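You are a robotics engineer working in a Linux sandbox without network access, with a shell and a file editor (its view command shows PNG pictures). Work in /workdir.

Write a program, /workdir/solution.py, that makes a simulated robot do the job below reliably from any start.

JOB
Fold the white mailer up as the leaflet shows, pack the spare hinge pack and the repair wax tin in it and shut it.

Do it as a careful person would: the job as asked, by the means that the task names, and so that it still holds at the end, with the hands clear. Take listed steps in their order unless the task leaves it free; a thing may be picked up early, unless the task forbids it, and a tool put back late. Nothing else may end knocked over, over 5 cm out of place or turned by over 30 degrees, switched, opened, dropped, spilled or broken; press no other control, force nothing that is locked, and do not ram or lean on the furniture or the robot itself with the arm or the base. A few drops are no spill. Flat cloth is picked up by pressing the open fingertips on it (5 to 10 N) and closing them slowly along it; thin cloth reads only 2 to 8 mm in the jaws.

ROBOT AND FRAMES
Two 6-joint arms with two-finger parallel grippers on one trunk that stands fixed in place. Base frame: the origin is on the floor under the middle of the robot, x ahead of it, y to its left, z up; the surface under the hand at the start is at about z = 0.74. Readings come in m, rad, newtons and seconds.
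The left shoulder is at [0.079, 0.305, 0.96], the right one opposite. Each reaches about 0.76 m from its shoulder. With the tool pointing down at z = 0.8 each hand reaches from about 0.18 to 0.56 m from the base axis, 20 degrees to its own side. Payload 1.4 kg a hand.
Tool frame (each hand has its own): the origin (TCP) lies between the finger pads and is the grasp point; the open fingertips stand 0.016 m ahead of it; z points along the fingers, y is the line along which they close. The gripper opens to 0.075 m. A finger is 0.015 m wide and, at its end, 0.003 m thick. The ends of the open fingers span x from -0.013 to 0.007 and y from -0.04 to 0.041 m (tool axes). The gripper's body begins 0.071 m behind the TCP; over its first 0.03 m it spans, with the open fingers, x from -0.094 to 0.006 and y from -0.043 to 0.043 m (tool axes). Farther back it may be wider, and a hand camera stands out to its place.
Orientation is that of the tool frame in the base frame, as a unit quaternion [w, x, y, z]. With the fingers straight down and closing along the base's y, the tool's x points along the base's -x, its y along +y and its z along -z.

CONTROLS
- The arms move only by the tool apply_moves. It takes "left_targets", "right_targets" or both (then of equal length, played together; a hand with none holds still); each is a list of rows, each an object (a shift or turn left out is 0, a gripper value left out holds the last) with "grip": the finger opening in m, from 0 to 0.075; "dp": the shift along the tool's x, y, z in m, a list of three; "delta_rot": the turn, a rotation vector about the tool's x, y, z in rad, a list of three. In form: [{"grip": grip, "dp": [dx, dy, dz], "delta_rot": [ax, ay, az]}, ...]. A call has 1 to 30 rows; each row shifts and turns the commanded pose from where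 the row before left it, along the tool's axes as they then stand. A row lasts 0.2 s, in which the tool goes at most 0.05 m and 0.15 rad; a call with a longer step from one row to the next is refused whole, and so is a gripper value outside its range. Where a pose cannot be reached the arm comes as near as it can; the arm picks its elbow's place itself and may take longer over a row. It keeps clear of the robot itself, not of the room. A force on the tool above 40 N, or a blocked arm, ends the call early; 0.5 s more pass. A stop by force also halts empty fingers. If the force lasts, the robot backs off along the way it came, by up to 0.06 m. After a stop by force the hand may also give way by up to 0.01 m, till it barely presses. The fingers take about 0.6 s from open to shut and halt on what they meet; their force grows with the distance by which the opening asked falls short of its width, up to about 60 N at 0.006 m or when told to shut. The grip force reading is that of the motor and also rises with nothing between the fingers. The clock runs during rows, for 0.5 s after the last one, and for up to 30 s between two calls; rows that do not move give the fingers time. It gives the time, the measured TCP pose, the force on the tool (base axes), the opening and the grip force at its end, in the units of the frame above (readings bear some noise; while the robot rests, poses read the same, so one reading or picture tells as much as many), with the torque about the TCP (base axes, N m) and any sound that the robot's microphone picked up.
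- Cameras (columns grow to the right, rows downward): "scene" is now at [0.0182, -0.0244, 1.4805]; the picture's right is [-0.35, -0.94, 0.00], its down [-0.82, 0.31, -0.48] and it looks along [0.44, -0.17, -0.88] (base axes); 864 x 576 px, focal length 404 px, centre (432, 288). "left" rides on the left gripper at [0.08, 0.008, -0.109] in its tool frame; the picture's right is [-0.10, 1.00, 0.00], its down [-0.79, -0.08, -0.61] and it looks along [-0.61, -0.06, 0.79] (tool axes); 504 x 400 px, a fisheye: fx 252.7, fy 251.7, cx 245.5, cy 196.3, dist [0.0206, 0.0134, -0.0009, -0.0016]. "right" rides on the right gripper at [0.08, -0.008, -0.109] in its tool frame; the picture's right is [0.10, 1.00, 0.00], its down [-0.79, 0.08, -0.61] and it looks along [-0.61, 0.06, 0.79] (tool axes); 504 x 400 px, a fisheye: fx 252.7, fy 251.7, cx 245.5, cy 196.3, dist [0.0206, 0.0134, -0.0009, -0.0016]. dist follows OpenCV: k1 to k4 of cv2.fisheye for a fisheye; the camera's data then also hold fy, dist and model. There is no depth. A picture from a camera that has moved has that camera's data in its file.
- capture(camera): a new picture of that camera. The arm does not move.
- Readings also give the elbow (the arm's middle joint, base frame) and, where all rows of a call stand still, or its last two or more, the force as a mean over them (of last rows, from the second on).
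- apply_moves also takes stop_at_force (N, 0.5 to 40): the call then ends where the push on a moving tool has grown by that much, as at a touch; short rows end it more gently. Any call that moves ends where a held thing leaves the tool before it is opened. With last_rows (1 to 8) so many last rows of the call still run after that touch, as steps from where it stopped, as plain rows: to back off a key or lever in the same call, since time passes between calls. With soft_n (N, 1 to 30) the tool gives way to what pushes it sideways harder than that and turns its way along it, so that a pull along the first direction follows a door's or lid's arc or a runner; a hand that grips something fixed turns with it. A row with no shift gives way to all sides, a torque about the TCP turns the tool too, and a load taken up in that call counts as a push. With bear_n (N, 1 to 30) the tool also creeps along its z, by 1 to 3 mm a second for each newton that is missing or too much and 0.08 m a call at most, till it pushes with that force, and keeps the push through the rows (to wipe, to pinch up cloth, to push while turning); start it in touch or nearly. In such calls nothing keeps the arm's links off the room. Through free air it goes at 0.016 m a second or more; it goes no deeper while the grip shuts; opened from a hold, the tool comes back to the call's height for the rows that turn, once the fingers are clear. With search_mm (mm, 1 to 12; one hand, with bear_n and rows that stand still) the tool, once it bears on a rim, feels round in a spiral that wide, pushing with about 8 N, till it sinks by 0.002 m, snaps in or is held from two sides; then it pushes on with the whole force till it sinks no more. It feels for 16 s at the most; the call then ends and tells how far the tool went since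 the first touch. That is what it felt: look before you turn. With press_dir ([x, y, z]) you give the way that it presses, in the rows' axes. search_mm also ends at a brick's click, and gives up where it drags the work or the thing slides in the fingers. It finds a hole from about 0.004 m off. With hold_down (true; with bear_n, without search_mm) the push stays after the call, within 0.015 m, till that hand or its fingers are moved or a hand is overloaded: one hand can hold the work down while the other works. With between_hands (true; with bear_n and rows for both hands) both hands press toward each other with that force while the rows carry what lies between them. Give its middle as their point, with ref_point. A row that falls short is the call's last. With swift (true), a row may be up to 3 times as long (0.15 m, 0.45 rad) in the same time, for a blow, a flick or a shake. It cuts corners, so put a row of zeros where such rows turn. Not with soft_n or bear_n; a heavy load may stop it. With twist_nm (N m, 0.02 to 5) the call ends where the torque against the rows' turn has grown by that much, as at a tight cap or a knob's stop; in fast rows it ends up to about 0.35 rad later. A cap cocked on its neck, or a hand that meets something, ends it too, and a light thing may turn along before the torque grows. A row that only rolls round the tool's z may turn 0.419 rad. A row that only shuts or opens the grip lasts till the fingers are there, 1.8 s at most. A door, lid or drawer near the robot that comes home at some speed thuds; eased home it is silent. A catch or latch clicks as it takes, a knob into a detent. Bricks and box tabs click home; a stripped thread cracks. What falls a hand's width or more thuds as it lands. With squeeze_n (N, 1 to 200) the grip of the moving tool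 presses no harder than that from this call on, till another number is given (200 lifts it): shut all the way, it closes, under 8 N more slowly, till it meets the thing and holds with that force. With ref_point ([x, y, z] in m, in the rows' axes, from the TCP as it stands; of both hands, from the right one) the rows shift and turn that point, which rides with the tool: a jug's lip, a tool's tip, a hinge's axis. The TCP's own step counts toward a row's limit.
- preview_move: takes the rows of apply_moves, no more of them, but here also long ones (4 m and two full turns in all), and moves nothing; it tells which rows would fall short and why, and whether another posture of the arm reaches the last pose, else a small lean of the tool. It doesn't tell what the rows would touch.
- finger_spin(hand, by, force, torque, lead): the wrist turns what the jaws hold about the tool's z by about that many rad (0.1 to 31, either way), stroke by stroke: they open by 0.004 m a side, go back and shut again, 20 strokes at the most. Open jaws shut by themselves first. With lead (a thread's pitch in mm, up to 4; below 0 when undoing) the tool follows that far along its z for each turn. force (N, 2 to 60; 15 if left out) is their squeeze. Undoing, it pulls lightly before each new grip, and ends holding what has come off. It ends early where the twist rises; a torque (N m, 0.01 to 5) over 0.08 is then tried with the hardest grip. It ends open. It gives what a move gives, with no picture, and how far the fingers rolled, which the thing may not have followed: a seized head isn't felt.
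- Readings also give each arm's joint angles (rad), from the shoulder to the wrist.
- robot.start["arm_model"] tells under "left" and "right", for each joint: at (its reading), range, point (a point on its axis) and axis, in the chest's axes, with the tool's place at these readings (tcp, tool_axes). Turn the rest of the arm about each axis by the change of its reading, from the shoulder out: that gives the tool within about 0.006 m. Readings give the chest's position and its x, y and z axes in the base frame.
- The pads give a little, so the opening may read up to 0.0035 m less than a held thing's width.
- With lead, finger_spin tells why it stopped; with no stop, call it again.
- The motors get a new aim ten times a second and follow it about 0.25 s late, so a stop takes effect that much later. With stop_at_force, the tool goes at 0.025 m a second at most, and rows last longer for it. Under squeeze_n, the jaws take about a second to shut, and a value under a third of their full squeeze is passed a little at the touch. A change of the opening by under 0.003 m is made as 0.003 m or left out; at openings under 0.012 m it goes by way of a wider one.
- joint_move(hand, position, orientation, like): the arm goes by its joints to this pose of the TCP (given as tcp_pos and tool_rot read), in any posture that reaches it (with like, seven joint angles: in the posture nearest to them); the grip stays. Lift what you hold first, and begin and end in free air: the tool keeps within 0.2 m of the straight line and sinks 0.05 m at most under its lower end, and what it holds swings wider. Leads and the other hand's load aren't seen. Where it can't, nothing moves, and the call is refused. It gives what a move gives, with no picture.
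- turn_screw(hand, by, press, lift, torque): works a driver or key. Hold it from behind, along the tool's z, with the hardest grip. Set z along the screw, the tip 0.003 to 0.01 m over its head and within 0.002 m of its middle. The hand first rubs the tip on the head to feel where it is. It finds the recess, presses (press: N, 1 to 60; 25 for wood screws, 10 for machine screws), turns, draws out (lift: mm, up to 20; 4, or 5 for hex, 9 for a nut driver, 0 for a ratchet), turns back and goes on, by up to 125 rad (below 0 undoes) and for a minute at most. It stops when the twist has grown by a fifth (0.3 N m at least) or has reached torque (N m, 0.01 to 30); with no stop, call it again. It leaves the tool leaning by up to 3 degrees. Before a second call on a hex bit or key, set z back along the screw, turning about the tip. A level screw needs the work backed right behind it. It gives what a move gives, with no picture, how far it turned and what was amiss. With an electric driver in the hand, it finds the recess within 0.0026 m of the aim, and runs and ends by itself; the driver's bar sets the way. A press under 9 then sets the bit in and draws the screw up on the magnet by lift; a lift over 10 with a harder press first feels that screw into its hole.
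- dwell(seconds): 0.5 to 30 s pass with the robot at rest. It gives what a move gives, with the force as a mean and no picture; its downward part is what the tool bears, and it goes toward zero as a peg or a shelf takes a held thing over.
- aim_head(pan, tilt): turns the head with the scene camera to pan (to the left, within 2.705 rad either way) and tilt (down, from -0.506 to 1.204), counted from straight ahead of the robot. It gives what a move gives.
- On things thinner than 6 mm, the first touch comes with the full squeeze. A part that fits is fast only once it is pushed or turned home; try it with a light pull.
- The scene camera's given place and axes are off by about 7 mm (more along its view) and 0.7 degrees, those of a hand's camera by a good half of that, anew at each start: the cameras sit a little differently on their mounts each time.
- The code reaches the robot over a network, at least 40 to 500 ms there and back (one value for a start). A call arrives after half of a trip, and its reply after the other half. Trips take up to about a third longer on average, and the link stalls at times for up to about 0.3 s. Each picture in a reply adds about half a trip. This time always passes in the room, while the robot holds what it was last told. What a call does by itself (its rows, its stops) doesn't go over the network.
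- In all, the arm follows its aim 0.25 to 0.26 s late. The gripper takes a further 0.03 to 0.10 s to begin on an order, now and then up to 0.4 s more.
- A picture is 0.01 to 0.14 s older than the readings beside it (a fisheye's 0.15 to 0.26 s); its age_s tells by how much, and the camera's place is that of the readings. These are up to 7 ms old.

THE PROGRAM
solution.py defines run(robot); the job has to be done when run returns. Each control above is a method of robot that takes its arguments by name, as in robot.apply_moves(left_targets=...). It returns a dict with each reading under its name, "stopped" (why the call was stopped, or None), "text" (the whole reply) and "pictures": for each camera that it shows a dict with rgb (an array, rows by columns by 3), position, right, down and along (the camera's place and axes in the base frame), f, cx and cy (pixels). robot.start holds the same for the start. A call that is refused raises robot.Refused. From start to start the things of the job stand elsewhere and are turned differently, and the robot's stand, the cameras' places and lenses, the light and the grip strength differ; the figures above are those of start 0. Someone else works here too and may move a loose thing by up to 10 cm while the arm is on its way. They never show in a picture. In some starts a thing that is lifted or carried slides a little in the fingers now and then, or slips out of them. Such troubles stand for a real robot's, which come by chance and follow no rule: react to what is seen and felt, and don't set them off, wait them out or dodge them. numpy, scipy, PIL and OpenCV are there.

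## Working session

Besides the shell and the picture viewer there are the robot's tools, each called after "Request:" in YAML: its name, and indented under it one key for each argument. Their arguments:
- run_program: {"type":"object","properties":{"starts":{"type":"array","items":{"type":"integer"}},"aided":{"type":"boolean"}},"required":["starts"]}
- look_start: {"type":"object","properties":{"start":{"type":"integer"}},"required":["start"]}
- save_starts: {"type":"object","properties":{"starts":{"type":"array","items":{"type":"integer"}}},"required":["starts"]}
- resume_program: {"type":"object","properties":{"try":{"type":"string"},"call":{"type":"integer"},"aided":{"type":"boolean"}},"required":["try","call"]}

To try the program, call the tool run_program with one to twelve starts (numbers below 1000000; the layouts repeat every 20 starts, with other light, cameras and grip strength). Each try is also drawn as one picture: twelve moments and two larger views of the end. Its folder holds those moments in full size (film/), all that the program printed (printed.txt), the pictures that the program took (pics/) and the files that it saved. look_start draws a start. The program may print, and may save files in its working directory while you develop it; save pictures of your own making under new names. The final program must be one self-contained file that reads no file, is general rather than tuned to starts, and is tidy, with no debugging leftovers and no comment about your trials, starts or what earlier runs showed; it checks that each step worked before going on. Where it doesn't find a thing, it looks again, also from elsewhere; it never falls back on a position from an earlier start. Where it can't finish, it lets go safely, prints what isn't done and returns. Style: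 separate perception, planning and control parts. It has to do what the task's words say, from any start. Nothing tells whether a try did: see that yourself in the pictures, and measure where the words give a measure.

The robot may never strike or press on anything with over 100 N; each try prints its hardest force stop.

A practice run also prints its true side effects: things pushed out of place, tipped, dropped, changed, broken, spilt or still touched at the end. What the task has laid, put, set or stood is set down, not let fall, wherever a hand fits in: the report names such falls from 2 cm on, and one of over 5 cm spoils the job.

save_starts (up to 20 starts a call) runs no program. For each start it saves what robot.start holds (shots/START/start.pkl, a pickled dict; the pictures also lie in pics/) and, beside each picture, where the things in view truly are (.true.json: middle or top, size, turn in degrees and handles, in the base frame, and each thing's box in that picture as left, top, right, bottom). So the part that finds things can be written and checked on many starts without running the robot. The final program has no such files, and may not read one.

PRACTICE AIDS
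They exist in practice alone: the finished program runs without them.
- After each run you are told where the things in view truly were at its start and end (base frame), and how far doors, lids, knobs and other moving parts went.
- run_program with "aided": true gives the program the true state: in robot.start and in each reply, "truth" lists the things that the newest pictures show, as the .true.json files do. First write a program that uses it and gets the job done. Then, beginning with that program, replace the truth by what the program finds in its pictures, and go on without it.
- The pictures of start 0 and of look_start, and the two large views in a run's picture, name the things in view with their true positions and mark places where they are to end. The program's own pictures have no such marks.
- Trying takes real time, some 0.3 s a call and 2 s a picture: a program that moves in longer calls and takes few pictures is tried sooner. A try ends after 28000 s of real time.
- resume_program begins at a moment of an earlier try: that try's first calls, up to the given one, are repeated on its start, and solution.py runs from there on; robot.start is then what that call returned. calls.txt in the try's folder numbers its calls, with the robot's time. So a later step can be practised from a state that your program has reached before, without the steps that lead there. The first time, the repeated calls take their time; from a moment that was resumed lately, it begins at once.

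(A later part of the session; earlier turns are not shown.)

View /workdir/runs/083_start24/film.png

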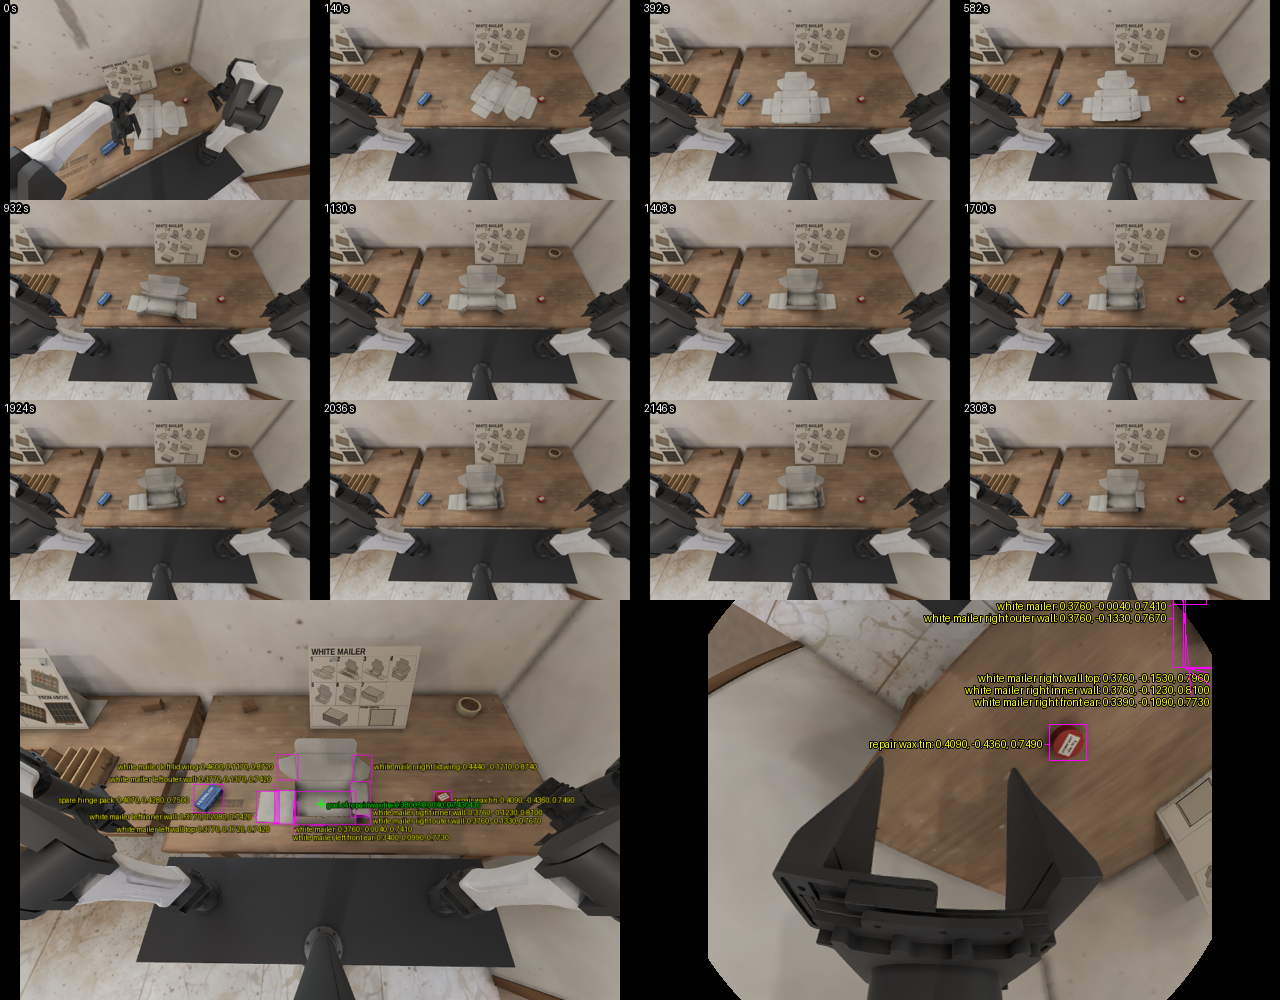

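```bash
cd /workdir; ls; wc -l src/*.py
```

```text
__pycache__
body.py
build.sh
ctl.py
dev.py
dry.py
ed.py
fit.py
full.py
hx.py
last.sh
lib.py
mc.py
mock.py
mont.py
old
p.sh
pics
plot.py
po.py
q.sh
r.sh
runs
scan.py
seg.sh
shots
solution.py
src
start0
t5.py
t6.py
t7.py
tmp
  112 src/a_geometry.py
   79 src/b_arm.py
  121 src/c_mailer.py
  199 src/d_perception.py
  121 src/d_watch.py
  258 src/e_control.py
  134 src/f_planning.py
  386 src/f_plans.py
  393 src/g_job.py
 1803 total
```

```bash
cd /workdir; cat src/f_plans.py
```

```text
# Holding the mailer down

LIFT_HOLD = {"front": ((40, 25), (-25, 0), 20), "back": ((35, 5), (-25, 15), 18)}
PUSH_HOLD = {"front": ((92, 16), (-35, 0), 25), "back": ((195, 20), (-25, 0), 25, -Y)}


def hold_flat(site, point, tilts, force, camera=(0.4, -1, 0)):
    return press(site.aim((*point, CARD), lean(*tilts), camera), force, UP * 0.09)


def on_floor(site):
    """A fingertip on the floor of the box, between its walls."""
    return site.aim((45, 0, CARD), lean(-10, 26), -Y)


def hold_floor(site):
    aim = on_floor(site)
    return press(aim, 18, behind(aim, 0.1))


def leave_floor(site):
    aim = on_floor(site)
    return [Move([aim, aim.moved(behind(aim, 0.1))], pace=0.015, wait=0)]


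def hold_side_wall(site):
    """The top edge of a side between the barely open fingertips, clear of the lid's way."""
    aim = site.aim((99, -12, 68), lean(-34, 10), -Y, grip=0.009, finger=-X)
    return press(aim, 16, behind(aim, 0.06))


def on_front_wall(site, angle, grip=0.0, force=0):
    return site.aim(carry(site.panel("front", front=angle), (62, -108, CARD / 2)), lean(-25, 0), X, -force * UP, grip)


def hold_front_wall(site, target=None):
    """Pinch the front wall and stand it upright; with a target, first take the mailer there by it."""
    now = site.folds["front"]
    around = on_front_wall(site, now, 0.035)
    moves = arrive(around, UP * 0.06) + [Move([around, on_front_wall(site, now)], wait=3, jaws=CARD_IN_JAWS)]
    if target is not None:
        there = Site(target, site.side)
        moves += [Move([on_front_wall(where, now).moved(UP * 0.003) for where in (site, there)], pace=0.006, settle=True)]
        site = there
    return moves + [Move([on_front_wall(site, now), on_front_wall(site, max(now, 89), force=6)])]


def tip_box(site, angle):
    """With the front wall in the jaws, tip the box about this side's crease, so that the other side rises."""
    crease = pose(place=site.mirror * (0.1083, 0, 0))
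    tipped = Site(site.mailer @ crease @ pose(turn(Y * np.radians(angle) * site.mirror[0])) @ inverse(crease), site.side)
    return [Move([on_front_wall(tipped, max(site.folds["front"], 89), force=2)], pace=0.005)]


# The front and back walls

def pry_ear(site, y, tilt):
    """Press one open finger against a flat ear's cut edge and take the edge up along its arc."""
    crease, edge, top = 104.8, 168, 68

    def at(x, z, push=(0, 0, 0)):
        return site.aim((x, y, z), lean(-10, tilt), -Y, push, 0.07, X)

    def on_arc(angle):
        out, up = X * cos(angle) + UP * sin(angle), UP * cos(angle) - X * sin(angle)
        x, _, z = out * (edge - crease)
        return at(crease + x, 1 + z, 1.2 * up - out * ramp(angle, [22, 35, 60], [5, 3.5, 2]))

    first, last = at(edge + 6, 0), replace(on_arc(top), push=np.zeros(3))
    arc = [on_arc(angle) for angle in (3, 6, 10, 15, 20, *degrees_between(30, top, 13))]
    return arrive(first, UP * 0.04) + [
        Move([first, first.moved(0, push=-2.5 * UP)], pace=0.005),
        Move([at(edge, 0, (-5, 0, -2))], pace=0.004), Move([at(edge, 0.5, (-5, 0, 0))], pace=0.004),
        Move(arc, pace=0.008),
        Move([last.moved(site.shift(3, 0, 12)), last.moved(site.shift(55, 0, 6))], pace=0.012)]


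def lift_wall(site, wall):
    """Raise the flat front or back wall a little, with its ear for a handle."""
    ear, way = wall + "_ear", {"front": -1, "back": 1}[wall]
    bend, slant, top, tilt = {"front": (55, 12, 38, -10), "back": (50, 15, 66, 0)}[wall]

    def on_ear(angle, x, grip=0.0, ear_angle=bend):
        panel = site.panel(ear, **{wall: angle, ear: ear_angle})
        return site.aim_on(panel, (x, 106 * way, CARD / 2), (-cos(slant), -sin(slant), 0), -Y, grip=grip)

    now = max(site.folds[wall], 0)
    return pry_ear(site, 92 * way, tilt) + [
        Move([on_ear(now, 175, 0.05, 38), on_ear(now, 150, 0.04, 40), on_ear(now, 135, 0.03, 45), on_ear(now, 133, 0.012)]),
        Move([on_ear(now, 133)], wait=3, jaws=CARD_IN_JAWS),
        Move([on_ear(angle, 133) for angle in degrees_between(now, top, 13)], pace=0.008),
        Move([on_ear(0.55 * top, 133), on_ear(0.5 * top, 133, 0.02, 45), on_ear(0.45 * top, 180, 0.04, 38),
              on_ear(0.45 * top, 200, 0.02, 50)], pace=0.008),
        *flatten_ear(site, wall, 0.43 * top, 35)[1:]]


def flatten_ear(site, wall, angle, bend):
    """Press an ear back in line with its wall, or it would stop the wall at upright."""
    ear, way = wall + "_ear", {"front": -1, "back": 1}[wall]

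    def on_ear(ear_angle, force=0):
        point = carry(site.panel(ear, **{wall: angle, ear: ear_angle}), (148, 80 * way, CARD))
        return site.aim(point, lean(-25, min(8 * way, 0)), -Y, -force * UP)

    above = on_ear(bend).moved(UP * 0.03)
    return [Move([above.moved(UP * 0.03, free=True)], pace=0.04),
            Move([above, on_ear(bend), on_ear(15), on_ear(0, 1), on_ear(10).moved(UP * 0.03)], pace=0.012)]


def push_front_wall(site, top):
    """Get a fingertip under the raised front wall and fold it over to 'top', for it springs back."""
    def on_wall(angle, share=1.0, effort=0):
        panel = site.panel("front", front=angle)
        point = carry(panel, (-25, -ramp(angle, [15, 60], [129, 121]), ramp(angle, [15, 30, 60, 90], [-11, -10, -5, 0])))
        push = panel[:3, :3] @ [0, ramp(angle, [15, 45, 70], [4, 2.5, 0]), ramp(angle, [15, 30], [2.3, 4.5])]
        return site.aim(point, lean(-22, 15), (1, -0.1, 0), push * share, 0.07, -Y, effort)

    start = max(15, site.folds["front"] - 8)
    first = on_wall(start, 0).moved(site.shift(0, -9, 0))
    return arrive(first, UP * 0.05) + [
        Move([first]), Move([on_wall(start)], pace=0.008),
        Move([on_wall(angle) for angle in degrees_between(start, 90, 13)[1:]], pace=0.008, slack=0.025),
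        Move([on_wall(angle, effort=9) for angle in (102, 114, 126, 138, top - 6, top)]),
        Move([on_wall(130, 0.5), on_wall(100, 0), on_wall(70, 0), on_wall(70, 0).moved(UP * 0.03)])]


def push_back_wall(site, top):
    """Reach in behind the raised lid from the side and fold the back wall over to 'top'."""
    def on_wall(angle, share=1.0, aside=0, effort=0):
        panel, y = site.panel("back", back=angle), ramp(angle, [30, 80, 130], [222, 205, 128])
        point = carry(panel, (ramp(angle, [15, 30, 60, 130], [135, 130, 105, 85]) + aside, y,
                              ramp(angle, [30, 60, 120, 150], [-15, -20, -8, -3])))
        dip = ramp(angle, [30, 90, 150], [18, 25, 45])
        along = (-cos(dip), np.tan(np.radians(ramp(angle, [30, 75], [15, 0]))), -sin(dip))
        return site.aim(point, along, -Y, panel[:3, 2] * share * ramp(angle, [30, 60, 150], [0, 200, 280]) / (y - 66), effort=effort)

    start = np.clip(site.folds["back"] - 6, 20, 65)
    over = [angle for angle in (95, 110, 122, 134, 144) if angle < top - 4] + [top]
    return [Move([on_wall(max(start, 30), 0, 80).moved(0, free=True)], pace=0.04, wait=0),
            Move([on_wall(start, 0, 50), on_wall(start, 0)], pace=0.012),
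            Move([on_wall(angle) for angle in degrees_between(start, 80, 15)[1:]], pace=0.012, slack=0.03),
            Move([on_wall(angle, effort=9) for angle in over]),
            Move([on_wall(min(top, 130), 0.5), on_wall(min(top, 105), 0), on_wall(75, 0), on_wall(70, 0, 60)], pace=0.012)]


# The ears and the sides

def push_front_ear(site, top):
    def on_ear(angle, share=1):
        panel = site.panel("front_ear", front=max(site.folds["front"], 89), front_ear=angle)
        point = carry(panel, (ramp(angle, [30, 150], [150, 147]), -102.4, -5))
        return site.aim(point, lean(ramp(angle, [0, 90], [-8, -25]), 0), X, panel[:3, 2] * share * ramp(angle, [0, 160], [1.2, 2]))

    now = min(site.folds["front_ear"], 85)
    first = on_ear(now - 22, 0)
    return arrive(first, UP * 0.06) + [
        Move([first, *map(on_ear, degrees_between(now, 150, 18))], wait=2, slack=0.03),
        Move([on_ear(160), on_ear(top)], wait=2),
        Move([on_ear(angle, 0) for angle in (150, 120, 90, 65)] + [on_ear(65, 0).moved(UP * 0.04)], pace=0.015)]


def push_back_ear(site, top):
    """The finger comes in under the lid's wing and pushes low, where it tilts the back wall least."""
    def on_ear(angle, share=1):
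        panel = site.panel("back_ear", back_ear=angle)
        point = carry(panel, (ramp(angle, [0, 90], [155, 150]), 80.4, ramp(angle, [90, 150], [-8, -3])))
        along = lean(ramp(angle, [30, 80, 130], [-46, -34, -18]), ramp(angle, [0, 60, 130], [-3, 24, 32]))
        camera = (ramp(angle, [45, 130], [0, 1]), ramp(angle, [45, 130], [-1, -0.2]), 0)
        return site.aim(point, along, camera, panel[:3, 2] * share * ramp(angle, [0, 160], [1.2, 2]))

    now = min(site.folds["back_ear"], 85)
    first = on_ear(now - 18, 0)
    outside = first.moved(behind(first, 0.07))
    return [Move([outside.moved(site.shift(30, -120 * cos(max(now, 0)), 30), free=True), outside], pace=0.04, wait=0),
            Move([first], settle=True),
            Move([on_ear(angle) for angle in degrees_between(now, 150, 17)], wait=2, slack=0.03),
            Move([on_ear(160), on_ear(top)], wait=2),
            Move([on_ear(angle, 0) for angle in (150, 120, 90, 65)], pace=0.015)]


def straighten_back_wall(site):
    """Take the back wall by its ear and stand it upright."""
    def on_ear(wall, ear, grip=0.0, force=0):
        aim = site.aim_on(site.panel("back_ear", back=wall, back_ear=ear), (152, 108, CARD / 2), (-sin(38), -cos(38), 0), X, grip=grip)
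        return aim.moved(0, push=-force * UP)

    wall, ear = site.folds["back"], site.folds["back_ear"]
    around = on_ear(wall, ear, 0.035)
    return arrive(around, behind(around, 0.07)) + [
        Move([around, on_ear(wall, ear)], wait=3, jaws=CARD_IN_JAWS),
        Move([on_ear((wall + 91) / 2, 91), on_ear(91, 90), on_ear(91, 90, force=8)], pace=0.006)]


def on_flap(site, outer, rolled=0, share=1):
    """The inner finger behind a side flap's inner wall; as that rolls over, the outer finger backs the outer wall."""
    top, slope = min(0.9 * rolled, 95), outer + rolled
    panel = site.panel("inner", outer=outer, top=top, inner=rolled - top)
    point = carry(panel, (ramp(slope, [20, 60, 200, 240], [232, 226, 226, 236]), -5, ramp(rolled, [0, 70], [-6, 0])))
    grip = ramp(slope, [45, 80], [0, 70])
    if rolled >= 90:
        grip = min(grip, ramp(rolled, [90, 108, 125, 180], [124, 116, 112, 111]) - point[0])
    push = (panel[:3, 2] * (ramp(rolled, [0, 80, 110, 150], [3, 3.5, 3, 0]) if rolled else 1.5)
            - X * ramp(rolled, [40, 80, 110, 130], [0, 1.5, 1.5, 0]))
    along = lean(ramp(slope, [20, 90, 150], [-40, -8, 0]), ramp(slope, [20, 60], [12, 28]))
    return site.aim(point, along, -Y, push * share, grip / 1000, -X)


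def raise_flap(site, start, end, rolled=0):
    first = on_flap(site, start, rolled, 0)
    outside = first.moved(site.shift(40, 0, 0))
    return arrive(outside, UP * 0.06) + [
        Move([outside, first], pace=0.015),
        Move([on_flap(site, outer, rolled) for outer in degrees_between(start, end, 13)[1:]])]


def lift_side(site):
    """Bend the flat side flap of the tipped box, so that it stays clear of the bench."""
    last = on_flap(site, 30, share=0)
    return raise_flap(site, 11, 58) + [Move([on_flap(site, 42, share=0), last, last.moved(site.shift(45, 0, 0))], pace=0.015)]


def regain_side(site):
    """After a side has sprung back from its roll, the outer finger stands it up and the inner one comes down on it."""
    def on_outer(angle, tilts, force, grip=0.072):
        point = carry(site.panel("outer", outer=angle), (165, -5, 0))
        return site.aim(point, lean(*tilts), -Y, -force * X, grip, X)

    now = site.folds["outer"]
    first = on_outer(now - 12, (-42, 18), 0).moved(UP * 0.008)
    return arrive(first, site.shift(20, 0, 50)) + [
        Move([first, *(on_outer(angle, (ramp(angle, [50, 90], [-42, -30]), 22), 3) for angle in degrees_between(now, 90, 13))], pace=0.008),
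        Move([on_outer(90, (-15, 26), 3, 0.062), on_outer(90, (0, 28), 2, 0.055)], pace=0.006, slack=0.02)]


def astride(site, grip, z, force=0):
    """The fingers on both sides of a rolled side, the outer one flat against it."""
    return site.aim((110 - max(grip, 0.009) * 500, -5, z), lean(0, 26), -Y, -force * UP, grip)


def roll_side(site):
    """Stand the raised side flap up and roll its inner wall over the ears, ending astride the wall."""
    outer, bent = site.folds["outer"], site.folds["top"] + site.folds["inner"]
    outer, bent = (outer - 1, min(bent, 120)) if bent > 25 else (outer + bent / 2 - 3, 0)
    moves = regain_side(site) if bent > 75 else raise_flap(site, min(outer, 70), 90, bent)
    for stretch in ((15, 30, 45, 60, 75, 90), (105, 120), (135, 150)):
        if bent <= 75 or stretch[-1] > 120:
            moves += [Move([on_flap(site, 90, rolled) for rolled in stretch if rolled > bent], pace=0.008, slack=0.027)]
    return moves + [Move([astride(site, 0.032, 12)], pace=0.004)]


def pinch_side(site):
    """From astride a rolled side, pinch it shut; then take it lightly and draw its tabs down into their slots.

    The jaws leave wide open, for a side that springs back would grip them and come along.
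    """
    def lightly(z, force=0, grip=0.0, **more):
        return Move([replace(astride(site, 0, z, force), grip=grip)], squeeze=13, **more)

    return [Move([astride(site, 0.006, 12), astride(site, 0, 13)], pace=0.002, wait=2),
            lightly(19, grip=0.012, wait=2), lightly(19, wait=5),
            lightly(17, 8, pace=0.005), lightly(15, 16, pace=0.005), lightly(15, 4),
            Move([astride(site, 0.075, 15).moved(site.shift(40, 0, 0))], pace=0.02, wait=3)]


def lock_side(site):
    def around(z):
        return astride(site, 0.036, z).moved(site.shift(8, 0, 0))

    return arrive(around(75), UP * 0.025) + [Move([around(15)], slack=0.02), *pinch_side(site)]


def seat_side(site):
    aim = site.aim((104, -8, 70), lean(0, 14), X, grip=0.03)
    return press(aim, 20, behind(aim, 0.05))


# Packing

GENTLE = 12


def grasp(arm, place, thing):
    """Open fingers low on both sides of a thing, leaning as they will in the box."""
    out = unit((place[:3, 3] - arm.shoulder) * [1, 1, 0])
    way = out if thing is TIN else place[:3, 0] * np.sign(place[:3, 0] @ out)
    return Aim(place[:3, 3] + UP * 0.007 + way * 0.005, axes(way * sin(28) - UP * cos(28), -way), grip=0.075)


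def put_in(site, around, thing):
    """Take a thing from the bench, past the lid's wing, and set it down on its side of the box."""
    def over(point, force=0, grip=0.0):
        return site.aim(point, lean(0, 28), -Y, -force * UP, grip)

    def holding(aims, **more):
        return Move(aims, squeeze=GENTLE, carrying=True, jaws=thing.in_jaws, **more)

    held = around.moved(0, grip=0.0)
    return [Move([around.moved(UP * 0.025)], pace=0.012, settle=True), Move([around], slack=0.008),
            holding([held], wait=5), holding([held.moved(UP * 0.025)], pace=0.012),
            holding([over((230, -20, 35)), over((190, -20, 98)), over((38, -10, 98)), over((38, 10, 85))], pace=0.02, settle=True),
            holding([over((38, 10, 20))], slack=0.02), holding([over((38, 10, 10), 2)], pace=0.005),
            Move([over((38, 10, 10), grip=0.063)], wait=3, squeeze=GENTLE), Move([over((38, 10, 40), grip=0.063)], pace=0.015)]


def put_aside(site):
    """Set what the hand holds down on the bench, beside the box."""
    def over(x, z, force=0, grip=0.0):
        return site.aim((x, ramp(z, [30, 110], [20, -20]), z), lean(0, 28), -Y, -force * UP, grip)

    return [Move(aims, pace, wait=2, squeeze=GENTLE) for aims, pace in (
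        ([over(230, 110), over(260, 30)], 0.02), ([over(260, 8, 1)], 0.005), ([over(260, 10, grip=0.075)], 0.01))]


# The lid

def push_wing(site, top):
    """One finger takes the wing round while the other comes to back the lid."""
    def on_wing(angle, share=1, effort=0):
        lid, panel = site.panel("lid"), site.panel("wing", wing=angle)
        point = carry(panel, (ramp(angle, [45, 105], [144, 139]), ramp(angle, [60, 120], [190, 196]), ramp(angle, [0, 70], [-6, 0])))
        point += lid[:3, 2] * ramp(angle, [15, 45, 75, 105], [0, 6, 6, 0])  # the lid gives way
        before_lid = (point - lid[:3, 3]) @ lid[:3, 2]
        grip = ramp(angle, [20, 70], [0, 70]) if angle < 90 else min(70, before_lid + ramp(angle, [90, 110, 130], [16, 8, 2]))
        return site.aim(point, lid[:3, :3] @ [-cos(41), -sin(41), ramp(angle, [0, 60], [0.15, 0])], UP,
                        panel[:3, 2] * share * ramp(angle, [0, 110, 150], [2.5, 2, 0]), grip / 1000, -Y, effort)

    now = min(site.folds["wing"], 85)
    first, last = on_wing(now - 15, 0), on_wing(80, 0)
    return [Move([first.moved(site.shift(90, -80 * cos(now), 30), free=True), first.moved(site.shift(60, 0, 20))], pace=0.03, wait=0),
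            Move([first], pace=0.015, settle=True),
            Move([on_wing(angle, effort=3) for angle in degrees_between(now, 105, 15)], slack=0.02),
            *(Move([on_wing(angle)], pace=0.006) for angle in (120, 135, 150)),
            Move([on_wing(160), on_wing(top)], pace=0.004, wait=2),
            Move([on_wing(140, 0), on_wing(110, 0), last, last.moved(site.shift(40, -15, 20))], pace=0.015)]


def bend_tuck(site, top):
    """Pinch the tuck flap by its corner and turn it about its crease."""
    slant, now = 63, site.folds["tuck"]

    def on_tuck(angle, grip=0.0, short=0):
        point = (66 + short * sin(slant), 293 + short * cos(slant), CARD / 2)
        return site.aim_on(site.panel("tuck", tuck=angle), point, (-sin(slant), -cos(slant), 0), (-cos(slant), sin(slant), 0), grip=grip)

    rest = 0.55 * top
    return [Move([on_tuck(now, 0.05, 90).moved(0, free=True), on_tuck(now, 0.05, 20), on_tuck(now, 0.05)], pace=0.03, settle=True),
            Move([on_tuck(now)], wait=3, jaws=CARD_IN_JAWS),
            Move([on_tuck(angle) for angle in degrees_between(now, top, 15)], pace=0.008),
            Move([on_tuck(rest + 18), on_tuck(rest + 2), on_tuck(rest, 0.035), on_tuck(rest, 0.035, 40)], pace=0.012)]


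def shut_lid(site):
    """The open fingers fork over lid and tuck flap, steer the flap in behind the front wall and press the lid home."""
    def fork(lid, tuck, off=0, effort=6):
        folds = dict(back=ramp(lid, [0, 15], [site.folds["back"], 91]), lid=lid, tuck=tuck)
        panel, point = site.panel("lid", **folds), carry(site.panel("tuck", **folds), (-10, 303, -1 - off))
        tilt, slant = ramp(tuck, [62, 75, 110], [0, 7, 27]), ramp(lid, [0, 50], [32, 22])
        across = Y * cos(tilt) + UP * sin(tilt)
        grip = min(72, (carry(panel, (0, 200, -1)) - point) @ panel[:3, 2] / (across @ panel[:3, 2])) if lid > 20 and effort else 72
        push = (0, ramp(lid, [20, 45, 57], [-0.8, 1, 3]), ramp(lid, [0, 45], [-1.5, -2])) if effort else (0, 0, 0)
        return site.aim(point, np.cross(across, X) * cos(slant) - X * sin(slant), X, push, grip / 1000, -Y, effort)

    lid, tuck = site.folds["lid"], site.folds["tuck"]
    first = fork(lid, tuck, off=15, effort=0)
    way = ((5, tuck + 5), (18, tuck + 10), (32, tuck / 2 + 37), (42, 66), (48, 75), (52, 86),
           (54, 98), (56, 110), (60, 111), (64, 111), (68, 110))
    return [Move([first.moved(site.shift(100, -20, 50), free=True), first.moved(UP * 0.03), first], pace=0.03),
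            Move([fork(*step) for step in way if step[0] > min(lid, 45) and step[1] > tuck], slack=0.012),
            *press_lid(site, 68)[2:]]


def press_lid(site, start):
    def on_lid(angle, force):
        point = carry(site.panel("lid", back=90, lid=angle), (-10, 232, -1))
        return site.aim(point, lean(-22, ramp(angle, [68, 78, 90], [20, 10, 5])), X, -force * UP, 0.072, Y)

    return arrive(on_lid(start, 0), UP * 0.04) + [
        Move([on_lid(max(angle, start), force)], pace=0.006) for angle, force in ((start, 3), (78, 4), (90, 5), (92, 12), (92, 0))]


def side_view(site):
    """The hand's camera looks across the box, where a lid that stands ajar shows against the bench."""
    return [Move([site.aim((190, 20, 160), lean(-48, 5), (1, -0.35, 0), grip=0.075).moved(0, free=True)], pace=0.04, wait=3)]
```

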